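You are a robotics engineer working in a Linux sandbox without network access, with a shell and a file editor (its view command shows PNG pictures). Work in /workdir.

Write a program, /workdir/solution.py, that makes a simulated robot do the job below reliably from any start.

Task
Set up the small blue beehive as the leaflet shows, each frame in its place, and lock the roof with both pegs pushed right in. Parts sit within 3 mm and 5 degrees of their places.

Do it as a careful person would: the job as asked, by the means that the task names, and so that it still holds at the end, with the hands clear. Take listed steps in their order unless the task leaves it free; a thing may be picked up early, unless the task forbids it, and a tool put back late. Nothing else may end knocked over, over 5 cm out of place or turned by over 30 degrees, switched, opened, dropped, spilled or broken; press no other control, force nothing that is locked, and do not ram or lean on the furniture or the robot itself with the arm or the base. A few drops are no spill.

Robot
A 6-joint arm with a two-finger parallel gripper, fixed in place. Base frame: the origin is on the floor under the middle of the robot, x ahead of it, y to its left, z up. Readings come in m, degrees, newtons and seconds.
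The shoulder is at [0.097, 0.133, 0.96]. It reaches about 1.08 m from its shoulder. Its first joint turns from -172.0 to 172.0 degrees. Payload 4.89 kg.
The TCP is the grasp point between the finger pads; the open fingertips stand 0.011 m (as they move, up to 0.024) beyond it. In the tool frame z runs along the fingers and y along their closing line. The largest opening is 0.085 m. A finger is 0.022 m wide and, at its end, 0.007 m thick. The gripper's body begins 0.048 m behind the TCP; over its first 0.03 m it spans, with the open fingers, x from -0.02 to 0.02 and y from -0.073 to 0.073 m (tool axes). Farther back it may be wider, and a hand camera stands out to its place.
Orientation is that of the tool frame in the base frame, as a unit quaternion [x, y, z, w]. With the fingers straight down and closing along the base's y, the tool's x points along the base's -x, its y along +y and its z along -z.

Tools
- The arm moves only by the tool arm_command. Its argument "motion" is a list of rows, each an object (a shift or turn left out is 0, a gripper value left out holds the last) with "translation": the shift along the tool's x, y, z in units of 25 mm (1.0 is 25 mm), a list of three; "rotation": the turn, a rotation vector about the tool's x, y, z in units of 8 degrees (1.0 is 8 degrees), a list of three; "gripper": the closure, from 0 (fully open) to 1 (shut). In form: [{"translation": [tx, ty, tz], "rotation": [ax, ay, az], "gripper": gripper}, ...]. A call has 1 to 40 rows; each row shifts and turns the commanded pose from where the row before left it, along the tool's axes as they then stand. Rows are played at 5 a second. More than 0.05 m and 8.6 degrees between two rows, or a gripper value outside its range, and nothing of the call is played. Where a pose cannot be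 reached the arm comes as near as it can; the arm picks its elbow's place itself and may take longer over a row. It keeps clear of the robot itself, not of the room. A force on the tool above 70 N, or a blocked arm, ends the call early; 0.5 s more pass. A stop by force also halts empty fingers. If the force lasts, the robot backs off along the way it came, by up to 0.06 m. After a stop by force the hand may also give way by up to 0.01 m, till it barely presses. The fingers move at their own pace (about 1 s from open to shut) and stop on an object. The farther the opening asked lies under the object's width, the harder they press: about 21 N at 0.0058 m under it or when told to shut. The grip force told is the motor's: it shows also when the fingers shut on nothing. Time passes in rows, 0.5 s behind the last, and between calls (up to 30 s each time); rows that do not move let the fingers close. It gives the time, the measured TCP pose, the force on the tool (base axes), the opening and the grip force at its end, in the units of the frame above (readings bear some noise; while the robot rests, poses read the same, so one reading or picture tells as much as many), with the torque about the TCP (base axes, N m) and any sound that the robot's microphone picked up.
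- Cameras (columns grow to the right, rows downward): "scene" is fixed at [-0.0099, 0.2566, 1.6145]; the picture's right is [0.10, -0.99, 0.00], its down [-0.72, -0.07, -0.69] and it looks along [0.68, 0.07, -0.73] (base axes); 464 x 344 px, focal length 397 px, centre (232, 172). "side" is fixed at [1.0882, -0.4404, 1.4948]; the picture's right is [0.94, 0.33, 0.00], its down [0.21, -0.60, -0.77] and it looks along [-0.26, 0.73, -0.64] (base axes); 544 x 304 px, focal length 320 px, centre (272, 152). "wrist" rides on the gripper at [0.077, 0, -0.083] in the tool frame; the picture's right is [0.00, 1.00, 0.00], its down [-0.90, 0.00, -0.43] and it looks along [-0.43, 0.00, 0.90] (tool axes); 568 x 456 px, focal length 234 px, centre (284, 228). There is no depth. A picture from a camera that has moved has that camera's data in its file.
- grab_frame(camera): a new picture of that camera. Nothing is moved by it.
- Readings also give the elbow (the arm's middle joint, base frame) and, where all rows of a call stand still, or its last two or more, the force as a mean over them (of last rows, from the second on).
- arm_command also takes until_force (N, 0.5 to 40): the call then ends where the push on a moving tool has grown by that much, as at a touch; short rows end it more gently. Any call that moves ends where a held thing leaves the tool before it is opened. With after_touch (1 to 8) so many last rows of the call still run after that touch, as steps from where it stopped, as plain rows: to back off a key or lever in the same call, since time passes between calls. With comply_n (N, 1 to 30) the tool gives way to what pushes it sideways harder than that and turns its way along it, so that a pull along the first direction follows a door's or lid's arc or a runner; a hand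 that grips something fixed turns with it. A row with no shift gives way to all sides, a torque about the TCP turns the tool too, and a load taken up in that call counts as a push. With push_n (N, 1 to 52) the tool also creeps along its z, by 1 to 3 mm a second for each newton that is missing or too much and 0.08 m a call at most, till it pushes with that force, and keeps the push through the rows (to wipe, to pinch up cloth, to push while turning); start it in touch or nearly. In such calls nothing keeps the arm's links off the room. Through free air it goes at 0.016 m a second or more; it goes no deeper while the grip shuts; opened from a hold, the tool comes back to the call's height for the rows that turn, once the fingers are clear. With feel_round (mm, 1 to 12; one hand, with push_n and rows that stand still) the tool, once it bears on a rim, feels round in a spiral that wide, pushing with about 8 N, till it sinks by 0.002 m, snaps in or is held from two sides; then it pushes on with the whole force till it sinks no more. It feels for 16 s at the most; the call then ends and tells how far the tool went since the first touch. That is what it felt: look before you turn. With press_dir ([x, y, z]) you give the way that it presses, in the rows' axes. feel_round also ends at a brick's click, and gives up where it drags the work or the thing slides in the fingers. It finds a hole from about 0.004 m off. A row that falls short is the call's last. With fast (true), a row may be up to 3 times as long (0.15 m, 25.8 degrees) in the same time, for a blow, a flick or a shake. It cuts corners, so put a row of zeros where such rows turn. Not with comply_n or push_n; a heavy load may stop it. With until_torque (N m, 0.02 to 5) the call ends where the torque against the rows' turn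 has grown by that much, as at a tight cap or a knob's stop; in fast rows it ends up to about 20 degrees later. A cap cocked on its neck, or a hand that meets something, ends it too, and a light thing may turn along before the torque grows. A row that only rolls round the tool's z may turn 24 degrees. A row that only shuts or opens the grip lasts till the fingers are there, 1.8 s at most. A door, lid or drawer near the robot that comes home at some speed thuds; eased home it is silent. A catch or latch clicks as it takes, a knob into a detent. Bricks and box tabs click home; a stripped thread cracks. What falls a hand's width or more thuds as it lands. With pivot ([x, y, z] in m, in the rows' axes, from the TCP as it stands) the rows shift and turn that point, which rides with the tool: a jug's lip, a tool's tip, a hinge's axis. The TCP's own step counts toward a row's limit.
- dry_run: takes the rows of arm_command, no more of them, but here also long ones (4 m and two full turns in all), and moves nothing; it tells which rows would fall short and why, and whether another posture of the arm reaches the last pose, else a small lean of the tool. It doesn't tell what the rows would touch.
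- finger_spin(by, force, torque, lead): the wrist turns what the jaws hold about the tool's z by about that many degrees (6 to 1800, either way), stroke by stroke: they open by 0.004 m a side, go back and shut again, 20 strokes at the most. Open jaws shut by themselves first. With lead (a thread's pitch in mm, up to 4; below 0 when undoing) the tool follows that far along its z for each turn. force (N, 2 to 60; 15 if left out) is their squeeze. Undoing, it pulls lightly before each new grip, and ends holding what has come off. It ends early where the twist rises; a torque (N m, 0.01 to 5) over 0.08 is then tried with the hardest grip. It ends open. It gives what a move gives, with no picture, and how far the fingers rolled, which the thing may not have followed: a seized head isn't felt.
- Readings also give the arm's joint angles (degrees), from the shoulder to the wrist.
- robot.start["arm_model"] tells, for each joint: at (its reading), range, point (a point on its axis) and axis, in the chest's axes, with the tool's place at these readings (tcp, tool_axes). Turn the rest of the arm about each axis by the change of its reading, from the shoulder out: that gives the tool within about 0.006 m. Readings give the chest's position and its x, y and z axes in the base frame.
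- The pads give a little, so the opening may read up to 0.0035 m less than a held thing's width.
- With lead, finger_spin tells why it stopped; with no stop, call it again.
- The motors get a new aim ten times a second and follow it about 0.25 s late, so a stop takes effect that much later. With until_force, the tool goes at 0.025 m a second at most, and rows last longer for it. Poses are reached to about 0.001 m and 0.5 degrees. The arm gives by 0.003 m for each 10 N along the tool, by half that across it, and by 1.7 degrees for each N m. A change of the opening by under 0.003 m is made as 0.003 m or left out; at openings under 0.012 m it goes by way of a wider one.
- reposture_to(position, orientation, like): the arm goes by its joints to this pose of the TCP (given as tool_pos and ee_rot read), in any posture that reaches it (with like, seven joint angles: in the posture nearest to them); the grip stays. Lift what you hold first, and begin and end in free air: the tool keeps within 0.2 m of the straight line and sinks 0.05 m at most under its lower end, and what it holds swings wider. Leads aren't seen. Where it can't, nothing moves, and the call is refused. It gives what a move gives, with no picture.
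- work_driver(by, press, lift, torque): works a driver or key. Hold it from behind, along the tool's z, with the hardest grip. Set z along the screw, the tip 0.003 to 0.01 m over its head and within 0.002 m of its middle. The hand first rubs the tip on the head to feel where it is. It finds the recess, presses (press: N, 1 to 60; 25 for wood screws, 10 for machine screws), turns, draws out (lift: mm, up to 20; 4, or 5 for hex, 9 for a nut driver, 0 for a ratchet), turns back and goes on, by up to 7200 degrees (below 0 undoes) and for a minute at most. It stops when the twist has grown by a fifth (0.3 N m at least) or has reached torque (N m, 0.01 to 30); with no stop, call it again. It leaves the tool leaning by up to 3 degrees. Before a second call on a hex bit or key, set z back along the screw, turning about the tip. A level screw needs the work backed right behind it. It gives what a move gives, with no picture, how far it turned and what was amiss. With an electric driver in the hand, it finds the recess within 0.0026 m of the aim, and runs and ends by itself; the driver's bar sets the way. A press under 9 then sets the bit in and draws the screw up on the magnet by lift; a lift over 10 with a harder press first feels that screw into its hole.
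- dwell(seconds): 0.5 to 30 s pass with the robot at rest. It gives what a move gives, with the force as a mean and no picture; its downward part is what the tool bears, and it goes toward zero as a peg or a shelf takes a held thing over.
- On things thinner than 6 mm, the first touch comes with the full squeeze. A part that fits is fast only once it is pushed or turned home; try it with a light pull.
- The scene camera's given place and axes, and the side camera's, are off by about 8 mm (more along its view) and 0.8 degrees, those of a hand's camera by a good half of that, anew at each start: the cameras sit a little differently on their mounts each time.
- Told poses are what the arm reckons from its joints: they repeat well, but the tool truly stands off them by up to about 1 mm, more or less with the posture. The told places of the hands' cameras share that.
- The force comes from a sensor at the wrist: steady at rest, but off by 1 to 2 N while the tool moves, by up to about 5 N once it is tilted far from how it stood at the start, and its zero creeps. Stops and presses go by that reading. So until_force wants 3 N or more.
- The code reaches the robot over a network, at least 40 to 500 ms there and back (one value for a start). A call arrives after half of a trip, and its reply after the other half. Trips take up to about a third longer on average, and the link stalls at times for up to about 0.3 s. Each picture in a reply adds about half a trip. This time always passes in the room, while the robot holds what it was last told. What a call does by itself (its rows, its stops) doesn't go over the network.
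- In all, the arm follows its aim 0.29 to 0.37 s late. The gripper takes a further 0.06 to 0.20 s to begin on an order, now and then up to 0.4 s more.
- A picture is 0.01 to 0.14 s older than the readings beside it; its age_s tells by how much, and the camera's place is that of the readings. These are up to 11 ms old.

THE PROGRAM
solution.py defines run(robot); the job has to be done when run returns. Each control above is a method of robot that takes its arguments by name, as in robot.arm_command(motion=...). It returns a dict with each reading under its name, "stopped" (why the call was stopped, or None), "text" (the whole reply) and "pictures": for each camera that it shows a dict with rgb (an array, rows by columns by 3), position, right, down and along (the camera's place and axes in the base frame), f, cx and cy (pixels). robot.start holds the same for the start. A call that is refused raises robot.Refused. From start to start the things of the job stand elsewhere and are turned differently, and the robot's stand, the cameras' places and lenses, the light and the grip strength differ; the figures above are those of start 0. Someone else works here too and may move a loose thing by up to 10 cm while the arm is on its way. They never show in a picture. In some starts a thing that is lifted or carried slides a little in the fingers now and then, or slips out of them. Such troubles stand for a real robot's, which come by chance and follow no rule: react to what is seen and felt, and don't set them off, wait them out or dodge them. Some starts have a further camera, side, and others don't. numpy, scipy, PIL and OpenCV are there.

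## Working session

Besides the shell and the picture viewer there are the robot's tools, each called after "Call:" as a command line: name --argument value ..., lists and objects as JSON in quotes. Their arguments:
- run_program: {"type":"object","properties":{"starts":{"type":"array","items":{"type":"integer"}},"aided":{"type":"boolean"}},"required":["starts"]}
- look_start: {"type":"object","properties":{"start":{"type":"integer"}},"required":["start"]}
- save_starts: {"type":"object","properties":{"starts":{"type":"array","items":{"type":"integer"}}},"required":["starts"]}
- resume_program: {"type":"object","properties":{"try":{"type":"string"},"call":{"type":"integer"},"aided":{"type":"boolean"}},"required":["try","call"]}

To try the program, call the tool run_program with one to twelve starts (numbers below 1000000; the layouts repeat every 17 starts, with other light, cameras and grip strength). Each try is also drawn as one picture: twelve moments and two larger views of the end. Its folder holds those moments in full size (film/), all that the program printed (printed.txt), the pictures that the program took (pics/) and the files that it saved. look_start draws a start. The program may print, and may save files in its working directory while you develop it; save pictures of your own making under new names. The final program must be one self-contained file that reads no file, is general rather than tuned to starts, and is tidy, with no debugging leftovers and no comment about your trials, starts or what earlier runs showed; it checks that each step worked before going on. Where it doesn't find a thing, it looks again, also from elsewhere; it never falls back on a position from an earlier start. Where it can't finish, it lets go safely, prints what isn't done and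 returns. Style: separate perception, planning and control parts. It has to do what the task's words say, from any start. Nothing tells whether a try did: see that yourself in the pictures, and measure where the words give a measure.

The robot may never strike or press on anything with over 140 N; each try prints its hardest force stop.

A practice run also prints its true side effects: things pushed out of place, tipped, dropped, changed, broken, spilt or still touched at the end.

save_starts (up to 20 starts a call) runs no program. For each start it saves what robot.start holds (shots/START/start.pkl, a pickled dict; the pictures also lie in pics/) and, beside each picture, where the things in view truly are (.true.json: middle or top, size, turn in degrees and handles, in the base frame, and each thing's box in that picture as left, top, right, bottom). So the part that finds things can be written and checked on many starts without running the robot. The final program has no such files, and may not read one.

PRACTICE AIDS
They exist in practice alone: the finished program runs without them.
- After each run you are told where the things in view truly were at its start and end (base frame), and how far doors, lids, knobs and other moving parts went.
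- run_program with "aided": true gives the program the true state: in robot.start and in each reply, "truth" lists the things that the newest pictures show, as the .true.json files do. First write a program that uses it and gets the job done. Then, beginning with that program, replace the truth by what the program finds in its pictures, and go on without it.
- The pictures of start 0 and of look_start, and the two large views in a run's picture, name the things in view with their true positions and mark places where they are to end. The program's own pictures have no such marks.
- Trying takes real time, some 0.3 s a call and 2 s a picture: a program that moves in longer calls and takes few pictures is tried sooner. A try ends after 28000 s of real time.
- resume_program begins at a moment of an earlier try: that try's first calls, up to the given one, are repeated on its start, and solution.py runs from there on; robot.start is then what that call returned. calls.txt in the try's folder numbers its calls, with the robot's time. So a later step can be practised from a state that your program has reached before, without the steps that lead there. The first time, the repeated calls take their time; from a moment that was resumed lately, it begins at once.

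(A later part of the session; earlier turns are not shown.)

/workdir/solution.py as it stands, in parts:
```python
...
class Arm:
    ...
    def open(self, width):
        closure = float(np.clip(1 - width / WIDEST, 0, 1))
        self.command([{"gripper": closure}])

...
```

Call:
run_program --starts '[150,151,152,153,154,155,156,157,158,159,160,161]' --aided false

```text
start 150: the program ran to its end; ended at 671 s after 299 calls; force stops 0; side effects: none; picture: runs/045_start150/film.png
truly, at the start (base frame, m): red-marked honey frame middle [0.466, 0.729, 0.806], turned -45.0 degrees; pale wax frame middle [0.563, 0.632, 0.806], turned -45.0 degrees; pale wax frame middle [0.433, 0.762, 0.806], turned -45.0 degrees; red-marked honey frame middle [0.531, 0.664, 0.806], turned -45.0 degrees; frame feeder middle [0.498, 0.697, 0.806], turned -45.0 degrees; entrance gate middle [0.783, 0.171, 0.778], turned -45.0 degrees; crown board middle [0.323, 0.596, 0.766], turned -50.0 degrees; queen cage middle [0.776, 0.103, 0.779], turned 174.0 degrees; cork bung middle [0.726, 0.145, 0.763], turned 168.0 degrees; hive roof middle [0.901, 0.32, 0.811], turned -133.0 degrees; roof peg middle [0.594, 0.349, 0.76], turned -7.0 degrees; roof peg middle [0.699, 0.216, 0.76], turned -140.0 degrees
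truly, at the end (base frame, m): red-marked honey frame middle [0.696, 0.456, 0.819], turned -45.0 degrees; pale wax frame middle [0.647, 0.506, 0.819], turned -45.0 degrees; pale wax frame middle [0.672, 0.481, 0.819], turned -45.0 degrees; red-marked honey frame middle [0.62, 0.532, 0.819], turned -45.0 degrees; frame feeder middle [0.723, 0.431, 0.819], turned -45.0 degrees; entrance gate middle [0.62, 0.43, 0.79], turned -44.0 degrees; crown board middle [0.673, 0.48, 0.877], turned -45.0 degrees; queen cage middle [0.661, 0.493, 0.861], turned 135.0 degrees; cork bung middle [0.723, 0.429, 0.876], turned -151.0 degrees; hive roof middle [0.674, 0.481, 0.886], turned -45.0 degrees; roof peg middle [0.581, 0.465, 0.837], turned -45.0 degrees; roof peg middle [0.657, 0.389, 0.837], turned -45.0 degrees; hive body middle [0.66, 0.469, 0.81], turned -45.0 degrees; hive board middle [0.633, 0.442, 0.791], turned -45.0 degrees
the hive is set up and locked

start 151: the program ran to its end; ended at 656 s after 299 calls; force stops 0; side effects: none; picture: runs/045_start151/film.png
truly, at the start (base frame, m): red-marked honey frame middle [0.431, 0.623, 0.806], turned -45.0 degrees; pale wax frame middle [0.528, 0.525, 0.806], turned -45.0 degrees; pale wax frame middle [0.398, 0.655, 0.806], turned -45.0 degrees; red-marked honey frame middle [0.496, 0.558, 0.806], turned -45.0 degrees; frame feeder middle [0.463, 0.59, 0.806], turned -45.0 degrees; entrance gate middle [0.748, 0.065, 0.778], turned -45.0 degrees; crown board middle [0.343, 0.463, 0.766], turned -45.0 degrees; queen cage middle [0.822, 0.071, 0.779], turned 74.0 degrees; cork bung middle [0.645, 0.075, 0.763], turned -30.0 degrees; hive roof middle [0.923, 0.215, 0.811], turned -162.0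 degrees; roof peg middle [0.58, 0.191, 0.76], turned 82.0 degrees; roof peg middle [0.693, 0.16, 0.76], turned -15.0 degrees; hive body middle [0.625, 0.363, 0.81], turned -45.0 degrees; hive board middle [0.598, 0.336, 0.791], turned -45.0 degrees
truly, at the end (base frame, m): red-marked honey frame middle [0.662, 0.349, 0.819], turned -45.0 degrees; pale wax frame middle [0.611, 0.4, 0.819], turned -45.0 degrees; pale wax frame middle [0.637, 0.374, 0.819], turned -45.0 degrees; red-marked honey frame middle [0.585, 0.426, 0.819], turned -45.0 degrees; frame feeder middle [0.688, 0.323, 0.819], turned -45.0 degrees; entrance gate middle [0.586, 0.324, 0.79], turned -45.0 degrees; crown board middle [0.637, 0.374, 0.877], turned -45.0 degrees; queen cage middle [0.625, 0.387, 0.861], turned 135.0 degrees; cork bung middle [0.688, 0.324, 0.876], turned 22.0 degrees; hive roof middle [0.639, 0.376, 0.886], turned -45.0 degrees; roof peg middle [0.545, 0.359, 0.837], turned -45.0 degrees; roof peg middle [0.622, 0.283, 0.837], turned -45.0 degrees; hive body middle [0.625, 0.363, 0.81], turned -45.0 degrees; hive board middle [0.598, 0.336, 0.791], turned -45.0 degrees
the hive is set up and locked

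start 152: the program ran to its end; ended at 900 s after 398 calls; force stops 0; side effects: none; picture: runs/045_start152/film.png
truly, at the start (base frame, m): red-marked honey frame middle [0.537, 0.588, 0.806], turned -45.0 degrees; pale wax frame middle [0.634, 0.49, 0.806], turned -45.0 degrees; pale wax frame middle [0.504, 0.62, 0.806], turned -45.0 degrees; red-marked honey frame middle [0.602, 0.523, 0.806], turned -45.0 degrees; frame feeder middle [0.569, 0.555, 0.806], turned -45.0 degrees; entrance gate middle [0.854, 0.03, 0.778], turned -45.0 degrees; crown board middle [0.449, 0.428, 0.766], turned -45.0 degrees; queen cage middle [0.888, -0.103, 0.779], turned -73.0 degrees; cork bung middle [0.779, 0.027, 0.763], turned -102.0 degrees; hive roof middle [0.989, 0.146, 0.811], turned 86.0 degrees; roof peg middle [0.67, 0.19, 0.76], turned 161.0 degrees; roof peg middle [0.73, 0.064, 0.76], turned -36.0 degrees
truly, at the end (base frame, m): red-marked honey frame middle [0.768, 0.314, 0.819], turned -45.0 degrees; pale wax frame middle [0.717, 0.365, 0.819], turned -45.0 degrees; pale wax frame middle [0.743, 0.34, 0.819], turned -45.0 degrees; red-marked honey frame middle [0.692, 0.391, 0.819], turned -45.0 degrees; frame feeder middle [0.794, 0.288, 0.819], turned -45.0 degrees; entrance gate middle [0.692, 0.289, 0.79], turned -45.0 degrees; crown board middle [0.743, 0.34, 0.877], turned -45.0 degrees; queen cage middle [0.73, 0.353, 0.861], turned -45.0 degrees; cork bung middle [0.794, 0.289, 0.876], turned -44.0 degrees; hive roof middle [0.743, 0.342, 0.886], turned -45.0 degrees; roof peg middle [0.65, 0.325, 0.837], turned -45.0 degrees; roof peg middle [0.727, 0.249, 0.837], turned -45.0 degrees; hive body middle [0.731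, 0.328, 0.81], turned -45.0 degrees; hive board middle [0.704, 0.301, 0.791], turned -45.0 degrees
roof on the hive: the roof slipped out
roof on the hive: the roof slipped out
the hive is set up and locked

start 153: the program ran to its end; ended at 769 s after 329 calls; force stops 0; side effects: none; picture: runs/045_start153/film.png
truly, at the start (base frame, m): red-marked honey frame middle [0.501, 0.623, 0.806], turned -45.0 degrees; pale wax frame middle [0.599, 0.525, 0.806], turned -45.0 degrees; pale wax frame middle [0.469, 0.655, 0.806], turned -45.0 degrees; red-marked honey frame middle [0.566, 0.558, 0.806], turned -45.0 degrees; frame feeder middle [0.534, 0.59, 0.806], turned -45.0 degrees; entrance gate middle [0.819, 0.065, 0.778], turned -45.0 degrees; crown board middle [0.414, 0.463, 0.766], turned -45.0 degrees; queen cage middle [1.015, 0.016, 0.747], turned 150.0 degrees; cork bung middle [0.79, 0.028, 0.763], turned 105.0 degrees; hive roof middle [0.914, 0.248, 0.811], turned 51.0 degrees; roof peg middle [0.62, 0.25, 0.76], turned -121.0 degrees; roof peg middle [0.651, 0.18, 0.76], turned 79.0 degrees
truly, at the end (base frame, m): red-marked honey frame middle [0.733, 0.35, 0.819], turned -45.0 degrees; pale wax frame middle [0.682, 0.401, 0.819], turned -45.0 degrees; pale wax frame middle [0.707, 0.374, 0.819], turned -45.0 degrees; red-marked honey frame middle [0.656, 0.426, 0.819], turned -45.0 degrees; frame feeder middle [0.759, 0.324, 0.819], turned -45.0 degrees; entrance gate middle [0.657, 0.324, 0.79], turned -45.0 degrees; crown board middle [0.708, 0.375, 0.877], turned -45.0 degrees; queen cage middle [0.694, 0.388, 0.861], turned 135.0 degrees; cork bung middle [0.759, 0.324, 0.876], turned 120.0 degrees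; hive roof middle [0.71, 0.375, 0.886], turned -45.0 degrees; roof peg middle [0.616, 0.359, 0.837], turned -45.0 degrees; roof peg middle [0.693, 0.283, 0.837], turned -45.0 degrees; hive body middle [0.696, 0.363, 0.81], turned -45.0 degrees; hive board middle [0.668, 0.336, 0.791], turned -45.0 degrees
the hive is set up and locked

start 154: the program ran to its end; ended at 904 s after 354 calls; force stops 0; side effects: none; picture: runs/045_start154/film.png
truly, at the start (base frame, m): red-marked honey frame middle [0.466, 0.729, 0.806], turned -45.0 degrees; pale wax frame middle [0.564, 0.631, 0.806], turned -45.0 degrees; pale wax frame middle [0.433, 0.762, 0.806], turned -45.0 degrees; red-marked honey frame middle [0.531, 0.664, 0.806], turned -45.0 degrees; frame feeder middle [0.499, 0.697, 0.806], turned -45.0 degrees; entrance gate middle [0.783, 0.171, 0.778], turned -45.0 degrees; crown board middle [0.303, 0.634, 0.766], turned -22.0 degrees; queen cage middle [0.899, 0.033, 0.747], turned 137.0 degrees; cork bung middle [0.74, 0.148, 0.763], turned -45.0 degrees; hive roof middle [0.923, 0.272, 0.811], turned 132.0 degrees; roof peg middle [0.628, 0.305, 0.76], turned 86.0 degrees; roof peg middle [0.745, 0.286, 0.76], turned 47.0 degrees
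truly, at the end (base frame, m): red-marked honey frame middle [0.697, 0.455, 0.819], turned -45.0 degrees; pale wax frame middle [0.647, 0.507, 0.819], turned -45.0 degrees; pale wax frame middle [0.672, 0.481, 0.819], turned -45.0 degrees; red-marked honey frame middle [0.621, 0.532, 0.819], turned -45.0 degrees; frame feeder middle [0.723, 0.43, 0.819], turned -46.0 degrees; entrance gate middle [0.621, 0.431, 0.79], turned -45.0 degrees; crown board middle [0.672, 0.481, 0.877], turned -45.0 degrees; queen cage middle [0.659, 0.494, 0.861], turned 135.0 degrees; cork bung middle [0.723, 0.43, 0.876], turned -15.0 degrees; hive roof middle [0.672, 0.483, 0.886], turned -45.0 degrees; roof peg middle [0.58, 0.466, 0.837], turned -45.0 degrees; roof peg middle [0.656, 0.39, 0.837], turned -45.0 degrees; hive body middle [0.66, 0.469, 0.81], turned -45.0 degrees; hive board middle [0.633, 0.442, 0.791], turned -45.0 degrees
the hive is set up and locked

start 155: the program ran to its end; ended at 776 s after 331 calls; force stops 0; side effects: none; picture: runs/045_start155/film.png
truly, at the start (base frame, m): red-marked honey frame middle [0.501, 0.623, 0.806], turned -45.0 degrees; pale wax frame middle [0.599, 0.525, 0.806], turned -45.0 degrees; pale wax frame middle [0.469, 0.655, 0.806], turned -45.0 degrees; red-marked honey frame middle [0.566, 0.558, 0.806], turned -45.0 degrees; frame feeder middle [0.534, 0.59, 0.806], turned -45.0 degrees; entrance gate middle [0.819, 0.065, 0.778], turned -45.0 degrees; crown board middle [0.328, 0.506, 0.766], turned -44.0 degrees; queen cage middle [0.909, 0.039, 0.779], turned -35.0 degrees; cork bung middle [0.774, 0.107, 0.763], turned 136.0 degrees; hive roof middle [0.911, 0.254, 0.811], turned -143.0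 degrees; roof peg middle [0.628, 0.173, 0.76], turned 93.0 degrees; roof peg middle [0.739, 0.143, 0.76], turned 3.0 degrees; hive body middle [0.695, 0.363, 0.81], turned -45.0 degrees; hive board middle [0.668, 0.336, 0.791], turned -45.0 degrees
truly, at the end (base frame, m): red-marked honey frame middle [0.733, 0.349, 0.819], turned -45.0 degrees; pale wax frame middle [0.682, 0.401, 0.819], turned -45.0 degrees; pale wax frame middle [0.707, 0.375, 0.819], turned -45.0 degrees; red-marked honey frame middle [0.657, 0.426, 0.819], turned -45.0 degrees; frame feeder middle [0.758, 0.324, 0.819], turned -45.0 degrees; entrance gate middle [0.656, 0.325, 0.79], turned -45.0 degrees; crown board middle [0.708, 0.376, 0.877], turned -45.0 degrees; queen cage middle [0.696, 0.389, 0.861], turned -45.0 degrees; cork bung middle [0.759, 0.325, 0.876], turned 178.0 degrees; hive roof middle [0.709, 0.375, 0.886], turned -45.0 degrees; roof peg middle [0.616, 0.359, 0.837], turned -45.0 degrees; roof peg middle [0.693, 0.283, 0.837], turned -45.0 degrees; hive body middle [0.696, 0.363, 0.81], turned -45.0 degrees; hive board middle [0.668, 0.336, 0.791], turned -45.0 degrees
the hive is set up and locked

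start 156: the program ran to its end; ended at 678 s after 309 calls; force stops 0; side effects: none; picture: runs/045_start156/film.png
truly, at the start (base frame, m): red-marked honey frame middle [0.36, 0.552, 0.806], turned -45.0 degrees; pale wax frame middle [0.457, 0.455, 0.806], turned -45.0 degrees; pale wax frame middle [0.327, 0.585, 0.806], turned -45.0 degrees; red-marked honey frame middle [0.425, 0.487, 0.806], turned -45.0 degrees; frame feeder middle [0.392, 0.52, 0.806], turned -45.0 degrees; entrance gate middle [0.677, -0.006, 0.778], turned -45.0 degrees; crown board middle [0.272, 0.392, 0.766], turned -45.0 degrees; queen cage middle [0.692, -0.125, 0.779], turned -104.0 degrees; cork bung middle [0.584, 0.01, 0.763], turned 77.0 degrees; hive roof middle [0.842, 0.156, 0.811], turned 88.0 degrees; roof peg middle [0.535, 0.142, 0.76], turned 29.0 degrees; roof peg middle [0.579, 0.063, 0.76], turned -45.0 degrees
truly, at the end (base frame, m): red-marked honey frame middle [0.591, 0.279, 0.819], turned -45.0 degrees; pale wax frame middle [0.54, 0.33, 0.819], turned -45.0 degrees; pale wax frame middle [0.566, 0.304, 0.819], turned -45.0 degrees; red-marked honey frame middle [0.514, 0.355, 0.819], turned -45.0 degrees; frame feeder middle [0.617, 0.253, 0.819], turned -45.0 degrees; entrance gate middle [0.515, 0.254, 0.79], turned -45.0 degrees; crown board middle [0.566, 0.305, 0.877], turned -45.0 degrees; queen cage middle [0.554, 0.319, 0.861], turned -45.0 degrees; cork bung middle [0.617, 0.255, 0.876], turned 134.0 degrees; hive roof middle [0.567, 0.306, 0.886], turned -45.0 degrees; roof peg middle [0.474, 0.289, 0.837], turned -45.0 degrees; roof peg middle [0.55, 0.213, 0.837], turned -45.0 degrees; hive body middle [0.554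, 0.293, 0.81], turned -45.0 degrees; hive board middle [0.527, 0.265, 0.791], turned -45.0 degrees
the hive is set up and locked

start 157: the program ran to its end; ended at 802 s after 328 calls; force stops 0; side effects: none; picture: runs/045_start157/film.png
truly, at the start (base frame, m): red-marked honey frame middle [0.537, 0.658, 0.806], turned -45.0 degrees; pale wax frame middle [0.634, 0.561, 0.806], turned -45.0 degrees; pale wax frame middle [0.504, 0.691, 0.806], turned -45.0 degrees; red-marked honey frame middle [0.602, 0.593, 0.806], turned -45.0 degrees; frame feeder middle [0.569, 0.626, 0.806], turned -45.0 degrees; entrance gate middle [0.854, 0.101, 0.778], turned -45.0 degrees; crown board middle [0.449, 0.499, 0.766], turned -45.0 degrees; queen cage middle [0.957, 0.038, 0.779], turned -25.0 degrees; cork bung middle [0.851, 0.153, 0.763], turned 138.0 degrees; hive roof middle [0.957, 0.275, 0.811], turned 52.0 degrees; roof peg middle [0.611, 0.222, 0.76], turned 126.0 degrees; roof peg middle [0.691, 0.206, 0.76], turned 57.0 degrees
truly, at the end (base frame, m): red-marked honey frame middle [0.768, 0.385, 0.819], turned -45.0 degrees; pale wax frame middle [0.717, 0.436, 0.819], turned -45.0 degrees; pale wax frame middle [0.743, 0.411, 0.819], turned -45.0 degrees; red-marked honey frame middle [0.692, 0.462, 0.819], turned -45.0 degrees; frame feeder middle [0.793, 0.359, 0.819], turned -45.0 degrees; entrance gate middle [0.692, 0.36, 0.79], turned -45.0 degrees; crown board middle [0.743, 0.411, 0.877], turned -45.0 degrees; queen cage middle [0.731, 0.424, 0.861], turned -45.0 degrees; cork bung middle [0.793, 0.36, 0.876], turned 119.0 degrees; hive roof middle [0.745, 0.411, 0.886], turned -45.0 degrees; roof peg middle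 [0.728, 0.318, 0.837], turned -45.0 degrees; roof peg middle [0.652, 0.394, 0.837], turned -45.0 degrees; hive body middle [0.731, 0.399, 0.81], turned -45.0 degrees; hive board middle [0.704, 0.371, 0.791], turned -45.0 degrees
the hive is set up and locked

start 158: the program ran to its end; ended at 705 s after 326 calls; force stops 0; side effects: none; picture: runs/045_start158/film.png
truly, at the start (base frame, m): red-marked honey frame middle [0.501, 0.623, 0.806], turned -45.0 degrees; pale wax frame middle [0.599, 0.525, 0.806], turned -45.0 degrees; pale wax frame middle [0.469, 0.655, 0.806], turned -45.0 degrees; red-marked honey frame middle [0.566, 0.558, 0.806], turned -45.0 degrees; frame feeder middle [0.534, 0.59, 0.806], turned -45.0 degrees; entrance gate middle [0.819, 0.065, 0.778], turned -45.0 degrees; crown board middle [0.416, 0.433, 0.766], turned 134.0 degrees; queen cage middle [0.796, -0.023, 0.779], turned -109.0 degrees; cork bung middle [0.856, 0.109, 0.763], turned -146.0 degrees; hive roof middle [0.942, 0.25, 0.811], turned -51.0 degrees; roof peg middle [0.681, 0.221, 0.76], turned -140.0 degrees; roof peg middle [0.764, 0.145, 0.76], turned -129.0 degrees; hive board middle [0.668, 0.336, 0.791], turned -45.0 degrees; hive body middle [0.695, 0.363, 0.81], turned -45.0 degrees
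truly, at the end (base frame, m): red-marked honey frame middle [0.733, 0.35, 0.819], turned -45.0 degrees; pale wax frame middle [0.682, 0.4, 0.819], turned -45.0 degrees; pale wax frame middle [0.707, 0.375, 0.819], turned -45.0 degrees; red-marked honey frame middle [0.657, 0.426, 0.819], turned -45.0 degrees; frame feeder middle [0.758, 0.324, 0.819], turned -45.0 degrees; entrance gate middle [0.656, 0.325, 0.79], turned -45.0 degrees; crown board middle [0.707, 0.375, 0.877], turned -45.0 degrees; queen cage middle [0.694, 0.388, 0.861], turned -45.0 degrees; cork bung middle [0.758, 0.325, 0.876], turned -101.0 degrees; hive roof middle [0.708, 0.377, 0.886], turned -45.0 degrees; roof peg middle [0.615, 0.36, 0.837], turned -45.0 degrees; roof peg middle [0.692, 0.284, 0.837], turned -45.0 degrees; hive body middle [0.696, 0.363, 0.81], turned -45.0 degrees; hive board middle [0.668, 0.336, 0.791], turned -45.0 degrees
the hive is set up and locked

start 159: the program ran to its end; ended at 751 s after 353 calls; force stops 0; side effects: none; picture: runs/045_start159/film.png
truly, at the start (base frame, m): red-marked honey frame middle [0.431, 0.552, 0.806], turned -45.0 degrees; pale wax frame middle [0.528, 0.455, 0.806], turned -45.0 degrees; pale wax frame middle [0.398, 0.585, 0.806], turned -45.0 degrees; red-marked honey frame middle [0.496, 0.487, 0.806], turned -45.0 degrees; frame feeder middle [0.463, 0.52, 0.806], turned -45.0 degrees; entrance gate middle [0.748, -0.006, 0.778], turned -45.0 degrees; crown board middle [0.301, 0.385, 0.766], turned 135.0 degrees; queen cage middle [0.851, -0.053, 0.779], turned 77.0 degrees; cork bung middle [0.686, -0.045, 0.763], turned 93.0 degrees; hive roof middle [0.907, 0.134, 0.811], turned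 -168.0 degrees; roof peg middle [0.566, 0.08, 0.76], turned 94.0 degrees; roof peg middle [0.617, 0.029, 0.76], turned -122.0 degrees; hive body middle [0.625, 0.292, 0.81], turned -45.0 degrees; hive board middle [0.598, 0.265, 0.791], turned -45.0 degrees
truly, at the end (base frame, m): red-marked honey frame middle [0.661, 0.279, 0.819], turned -45.0 degrees; pale wax frame middle [0.611, 0.33, 0.819], turned -45.0 degrees; pale wax frame middle [0.637, 0.305, 0.819], turned -45.0 degrees; red-marked honey frame middle [0.586, 0.356, 0.819], turned -45.0 degrees; frame feeder middle [0.687, 0.253, 0.819], turned -45.0 degrees; entrance gate middle [0.586, 0.254, 0.79], turned -45.0 degrees; crown board middle [0.637, 0.305, 0.877], turned -45.0 degrees; queen cage middle [0.624, 0.318, 0.861], turned 135.0 degrees; cork bung middle [0.688, 0.254, 0.876], turned 158.0 degrees; hive roof middle [0.638, 0.305, 0.886], turned -45.0 degrees; roof peg middle [0.545, 0.289, 0.837], turned -45.0 degrees; roof peg middle [0.621, 0.213, 0.837], turned -45.0 degrees; hive body middle [0.625, 0.293, 0.81], turned -45.0 degrees; hive board middle [0.598, 0.265, 0.791], turned -45.0 degrees
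the hive is set up and locked

start 160: the program ran to its end; ended at 772 s after 329 calls; force stops 0; side effects: none; picture: runs/045_start160/film.png
truly, at the start (base frame, m): red-marked honey frame middle [0.36, 0.694, 0.806], turned -45.0 degrees; pale wax frame middle [0.457, 0.596, 0.806], turned -45.0 degrees; pale wax frame middle [0.327, 0.726, 0.806], turned -45.0 degrees; red-marked honey frame middle [0.425, 0.629, 0.806], turned -45.0 degrees; frame feeder middle [0.392, 0.661, 0.806], turned -45.0 degrees; entrance gate middle [0.677, 0.136, 0.778], turned -45.0 degrees; crown board middle [0.189, 0.609, 0.766], turned -40.0 degrees; queen cage middle [0.655, 0.052, 0.779], turned 104.0 degrees; cork bung middle [0.622, 0.12, 0.763], turned 146.0 degrees; hive roof middle [0.852, 0.302, 0.811], turned 148.0 degrees; roof peg middle [0.547, 0.236, 0.76], turned -45.0 degrees; roof peg middle [0.595, 0.225, 0.76], turned -87.0 degrees; hive body middle [0.554, 0.434, 0.81], turned -45.0 degrees; hive board middle [0.527, 0.407, 0.791], turned -45.0 degrees
truly, at the end (base frame, m): red-marked honey frame middle [0.59, 0.42, 0.819], turned -45.0 degrees; pale wax frame middle [0.54, 0.472, 0.819], turned -45.0 degrees; pale wax frame middle [0.565, 0.446, 0.819], turned -45.0 degrees; red-marked honey frame middle [0.514, 0.497, 0.819], turned -45.0 degrees; frame feeder middle [0.617, 0.394, 0.819], turned -45.0 degrees; entrance gate middle [0.515, 0.395, 0.79], turned -46.0 degrees; crown board middle [0.566, 0.447, 0.877], turned -45.0 degrees; queen cage middle [0.553, 0.46, 0.861], turned 135.0 degrees; cork bung middle [0.617, 0.396, 0.876], turned -165.0 degrees; hive roof middle [0.566, 0.448, 0.886], turned -45.0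 degrees; roof peg middle [0.474, 0.431, 0.837], turned -45.0 degrees; roof peg middle [0.55, 0.355, 0.837], turned -45.0 degrees; hive body middle [0.554, 0.434, 0.81], turned -45.0 degrees; hive board middle [0.527, 0.407, 0.791], turned -45.0 degrees
the hive is set up and locked

start 161: the program ran to its end; ended at 852 s after 377 calls; force stops 0; side effects: none; picture: runs/045_start161/film.png
truly, at the start (base frame, m): red-marked honey frame middle [0.325, 0.588, 0.806], turned -45.0 degrees; pale wax frame middle [0.422, 0.49, 0.806], turned -45.0 degrees; pale wax frame middle [0.292, 0.62, 0.806], turned -45.0 degrees; red-marked honey frame middle [0.39, 0.523, 0.806], turned -45.0 degrees; frame feeder middle [0.357, 0.555, 0.806], turned -45.0 degrees; entrance gate middle [0.642, 0.03, 0.778], turned -45.0 degrees; crown board middle [0.233, 0.453, 0.766], turned -32.0 degrees; queen cage middle [0.591, 0.143, 0.779], turned 6.0 degrees; cork bung middle [0.58, 0.057, 0.763], turned -45.0 degrees; hive roof middle [0.8, 0.168, 0.811], turned 51.0 degrees; roof peg middle [0.465, 0.139, 0.76], turned -120.0 degrees; roof peg middle [0.532, 0.068, 0.76], turned 148.0 degrees
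truly, at the end (base frame, m): red-marked honey frame middle [0.556, 0.314, 0.819], turned -45.0 degrees; pale wax frame middle [0.505, 0.365, 0.819], turned -45.0 degrees; pale wax frame middle [0.531, 0.34, 0.819], turned -45.0 degrees; red-marked honey frame middle [0.48, 0.39, 0.819], turned -45.0 degrees; frame feeder middle [0.582, 0.288, 0.819], turned -45.0 degrees; entrance gate middle [0.48, 0.289, 0.79], turned -45.0 degrees; crown board middle [0.531, 0.339, 0.877], turned -45.0 degrees; queen cage middle [0.519, 0.352, 0.861], turned -45.0 degrees; cork bung middle [0.582, 0.288, 0.876], turned 2.0 degrees; hive roof middle [0.532, 0.341, 0.886], turned -45.0 degrees; roof peg middle [0.44, 0.324, 0.837], turned -45.0 degrees; roof peg middle [0.515, 0.248, 0.837], turned -45.0 degrees; hive body middle [0.519, 0.328, 0.81], turned -45.0 degrees; hive board middle [0.491, 0.301, 0.791], turned -45.0 degrees
honey frame in slot 4: the honey frame slipped out
crown board on the hive: the fingers met something at the crown board
the hive is set up and locked
```

```bash
cd /workdir && python - <<'E'
s=open('final_check.py').read()
head,tail=s[:s.index('D={')],s[s.index("names="):]
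D={150:"696 456 819 647 506 819 672 481 819 620 532 819 723 431 819 620 430 790 673 480 877 661 493 861 723 429 876 674 481 886 581 465 837 657 389 837 660 469 810 -45",
151:"662 349 819 611 400 819 637 374 819 585 426 819 688 323 819 586 324 790 637 374 877 625 387 861 688 324 876 639 376 886 545 359 837 622 283 837 625 363 810 -45",
152:"768 314 819 717 365 819 743 340 819 692 391 819 794 288 819 692 289 790 743 340 877 730 353 861 794 289 876 743 342 886 650 325 837 727 249 837 731 328 810 -45",
153:"733 350 819 682 401 819 707 374 819 656 426 819 759 324 819 657 324 790 708 375 877 694 388 861 759 324 876 710 375 886 616 359 837 693 283 837 696 363 810 -45",
154:"697 455 819 647 507 819 672 481 819 621 532 819 723 430 819 621 431 790 672 481 877 659 494 861 723 430 876 672 483 886 580 466 837 656 390 837 660 469 810 -45",
155:"733 349 819 682 401 819 707 375 819 657 426 819 758 324 819 656 325 790 708 376 877 696 389 861 759 325 876 709 375 886 616 359 837 693 283 837 696 363 810 -45",
156:"591 279 819 540 330 819 566 304 819 514 355 819 617 253 819 515 254 790 566 305 877 554 319 861 617 255 876 567 306 886 474 289 837 550 213 837 554 293 810 -45",
157:"768 385 819 717 436 819 743 411 819 692 462 819 793 359 819 692 360 790 743 411 877 731 424 861 793 360 876 745 411 886 652 394 837 728 318 837 731 399 810 -45",
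158:"733 350 819 682 400 819 707 375 819 657 426 819 758 324 819 656 325 790 707 375 877 694 388 861 758 325 876 708 377 886 615 360 837 692 284 837 696 363 810 -45",
159:"661 279 819 611 330 819 637 305 819 586 356 819 687 253 819 586 254 790 637 305 877 624 318 861 688 254 876 638 305 886 545 289 837 621 213 837 625 293 810 -45",
160:"590 420 819 540 472 819 565 446 819 514 497 819 617 394 819 515 395 790 566 447 877 553 460 861 617 396 876 566 448 886 474 431 837 550 355 837 554 434 810 -45",
161:"556 314 819 505 365 819 531 340 819 480 390 819 582 288 819 480 289 790 531 339 877 519 352 861 582 288 876 532 341 886 440 324 837 515 248 837 519 328 810 -45"}
exec(head+'D='+repr(D)+'\n'+tail)
E
md5sum solution.py solution_045.py runs/045_start150/solution.py; grep -n -i 'truth\|open(\|pickle\|import ' solution.py | grep -v 'arm.open\|self.open\|def open'
```

```text
      honey4    wax2    wax3  honey1  feeder    gate   crown    cage    cork    roof    pegL    pegR
150       1.4     0.8     0.5     0.9     1.3     0.8     1.5     2.1     0.9     2.4     1.4     1.1
151       0.2     0.2     0.7     0.9     0.9     0.3     0.7     1.1     0.5     2.7     0.6     1.1
152       0.2     0.2     0.5     0.5     0.9     0.3     0.5     0.6     0.5     2.4     1.3     1.4
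153       0.8     0.9     0.9     0.9     0.5     0.3     0.5     1.1     0.5     2.4     0.6     1.1
154       0.2     1.2     0.5     0.5     0.5     1.3     0.5     0.6     0.5     2.4     1.1     1.4
155       0.2     0.9     0.7     0.5     0.6     1.5     1.4     1.9     1.3     1.4     0.6     1.1
156       0.2     0.2     0.7     1.0     0.9     0.3     0.5     1.9     1.3     1.9     0.6     0.6
157       0.2     0.2     0.5     0.5     1.0     0.3     0.5     1.2     0.6     2.4     1.8     1.3
158       0.8     0.2     0.7     0.5     0.6     1.5     0.7     1.1     1.4     2.4     1.3     1.4
159       1.1     0.2     0.5     0.5     1.0     0.3     0.5     0.6     0.5     1.4     0.6     0.6
160       1.1     0.9     0.7     0.9     0.9     0.3     1.4     1.6     1.3     2.4     1.1     1.4
161       0.2     0.2     0.5     0.6     0.9     0.3     0.7     1.1     0.9     1.9     1.4     0.6
b986055334d16319ed3a40abcbe78d8f  solution.py
b986055334d16319ed3a40abcbe78d8f  solution_045.py
b986055334d16319ed3a40abcbe78d8f  runs/045_start150/solution.py
13:import collections
14:import contextlib
15:import copy
16:import functools
17:import itertools
19:import cv2
20:import numpy as np
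21:from scipy.optimize import least_squares
22:from scipy.spatial import ConvexHull, cKDTree
23:from scipy.spatial.transform import Rotation
```

View /workdir/runs/045_start152/film.png

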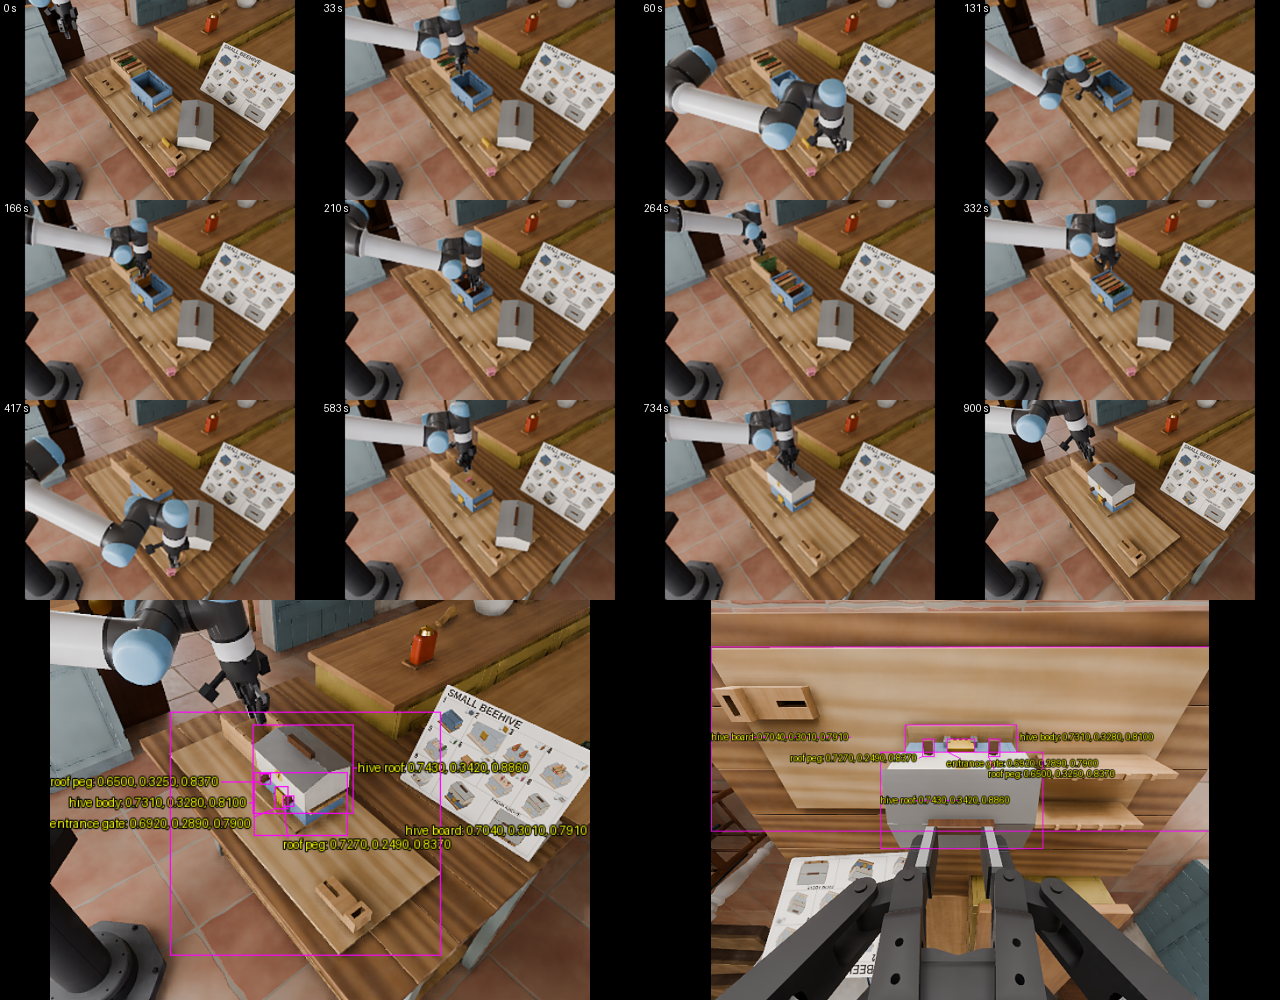

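View /workdir/runs/045_start161/film.png

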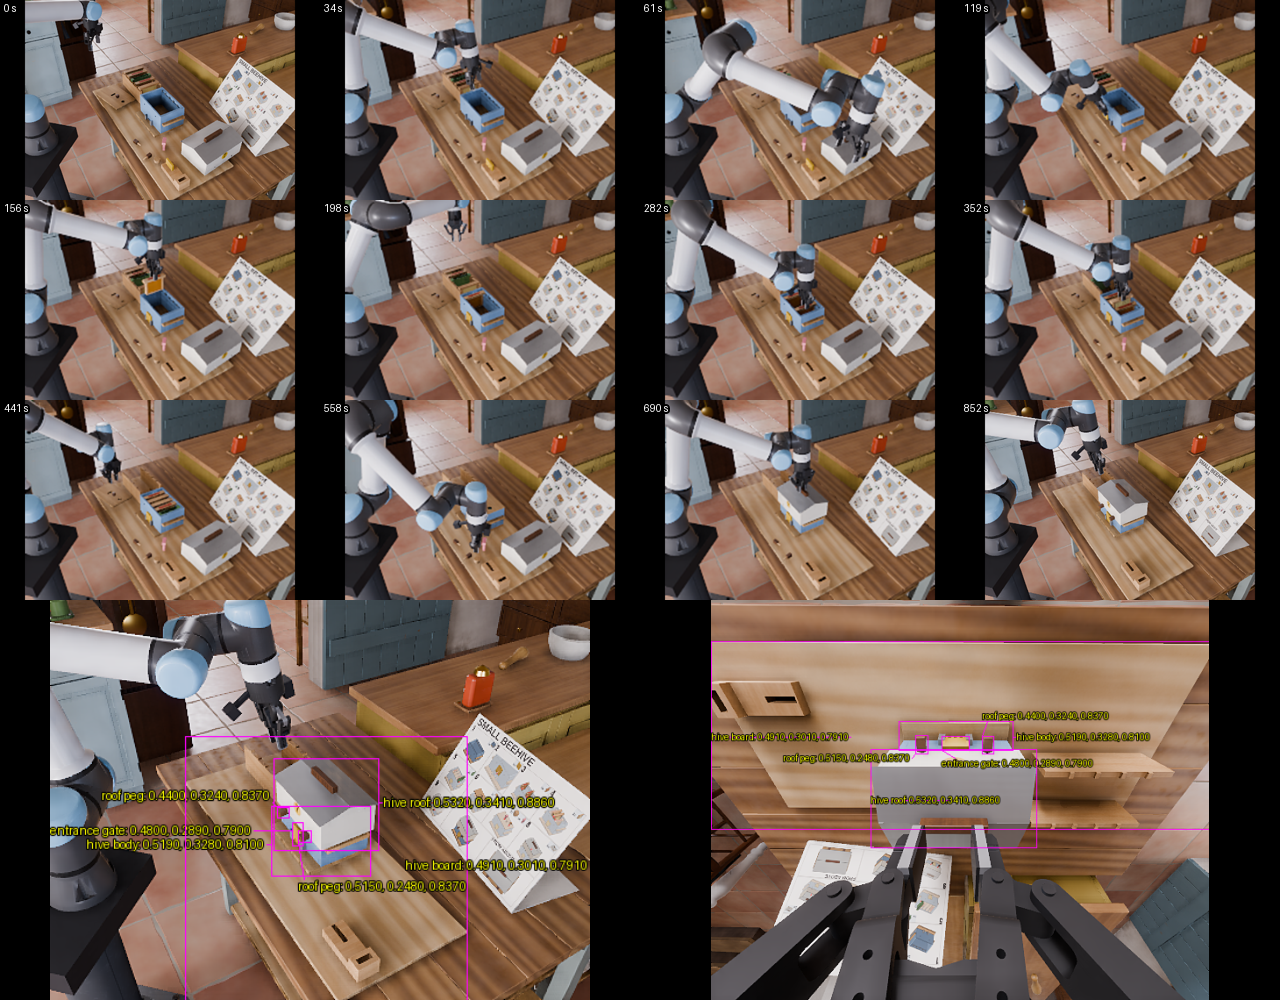

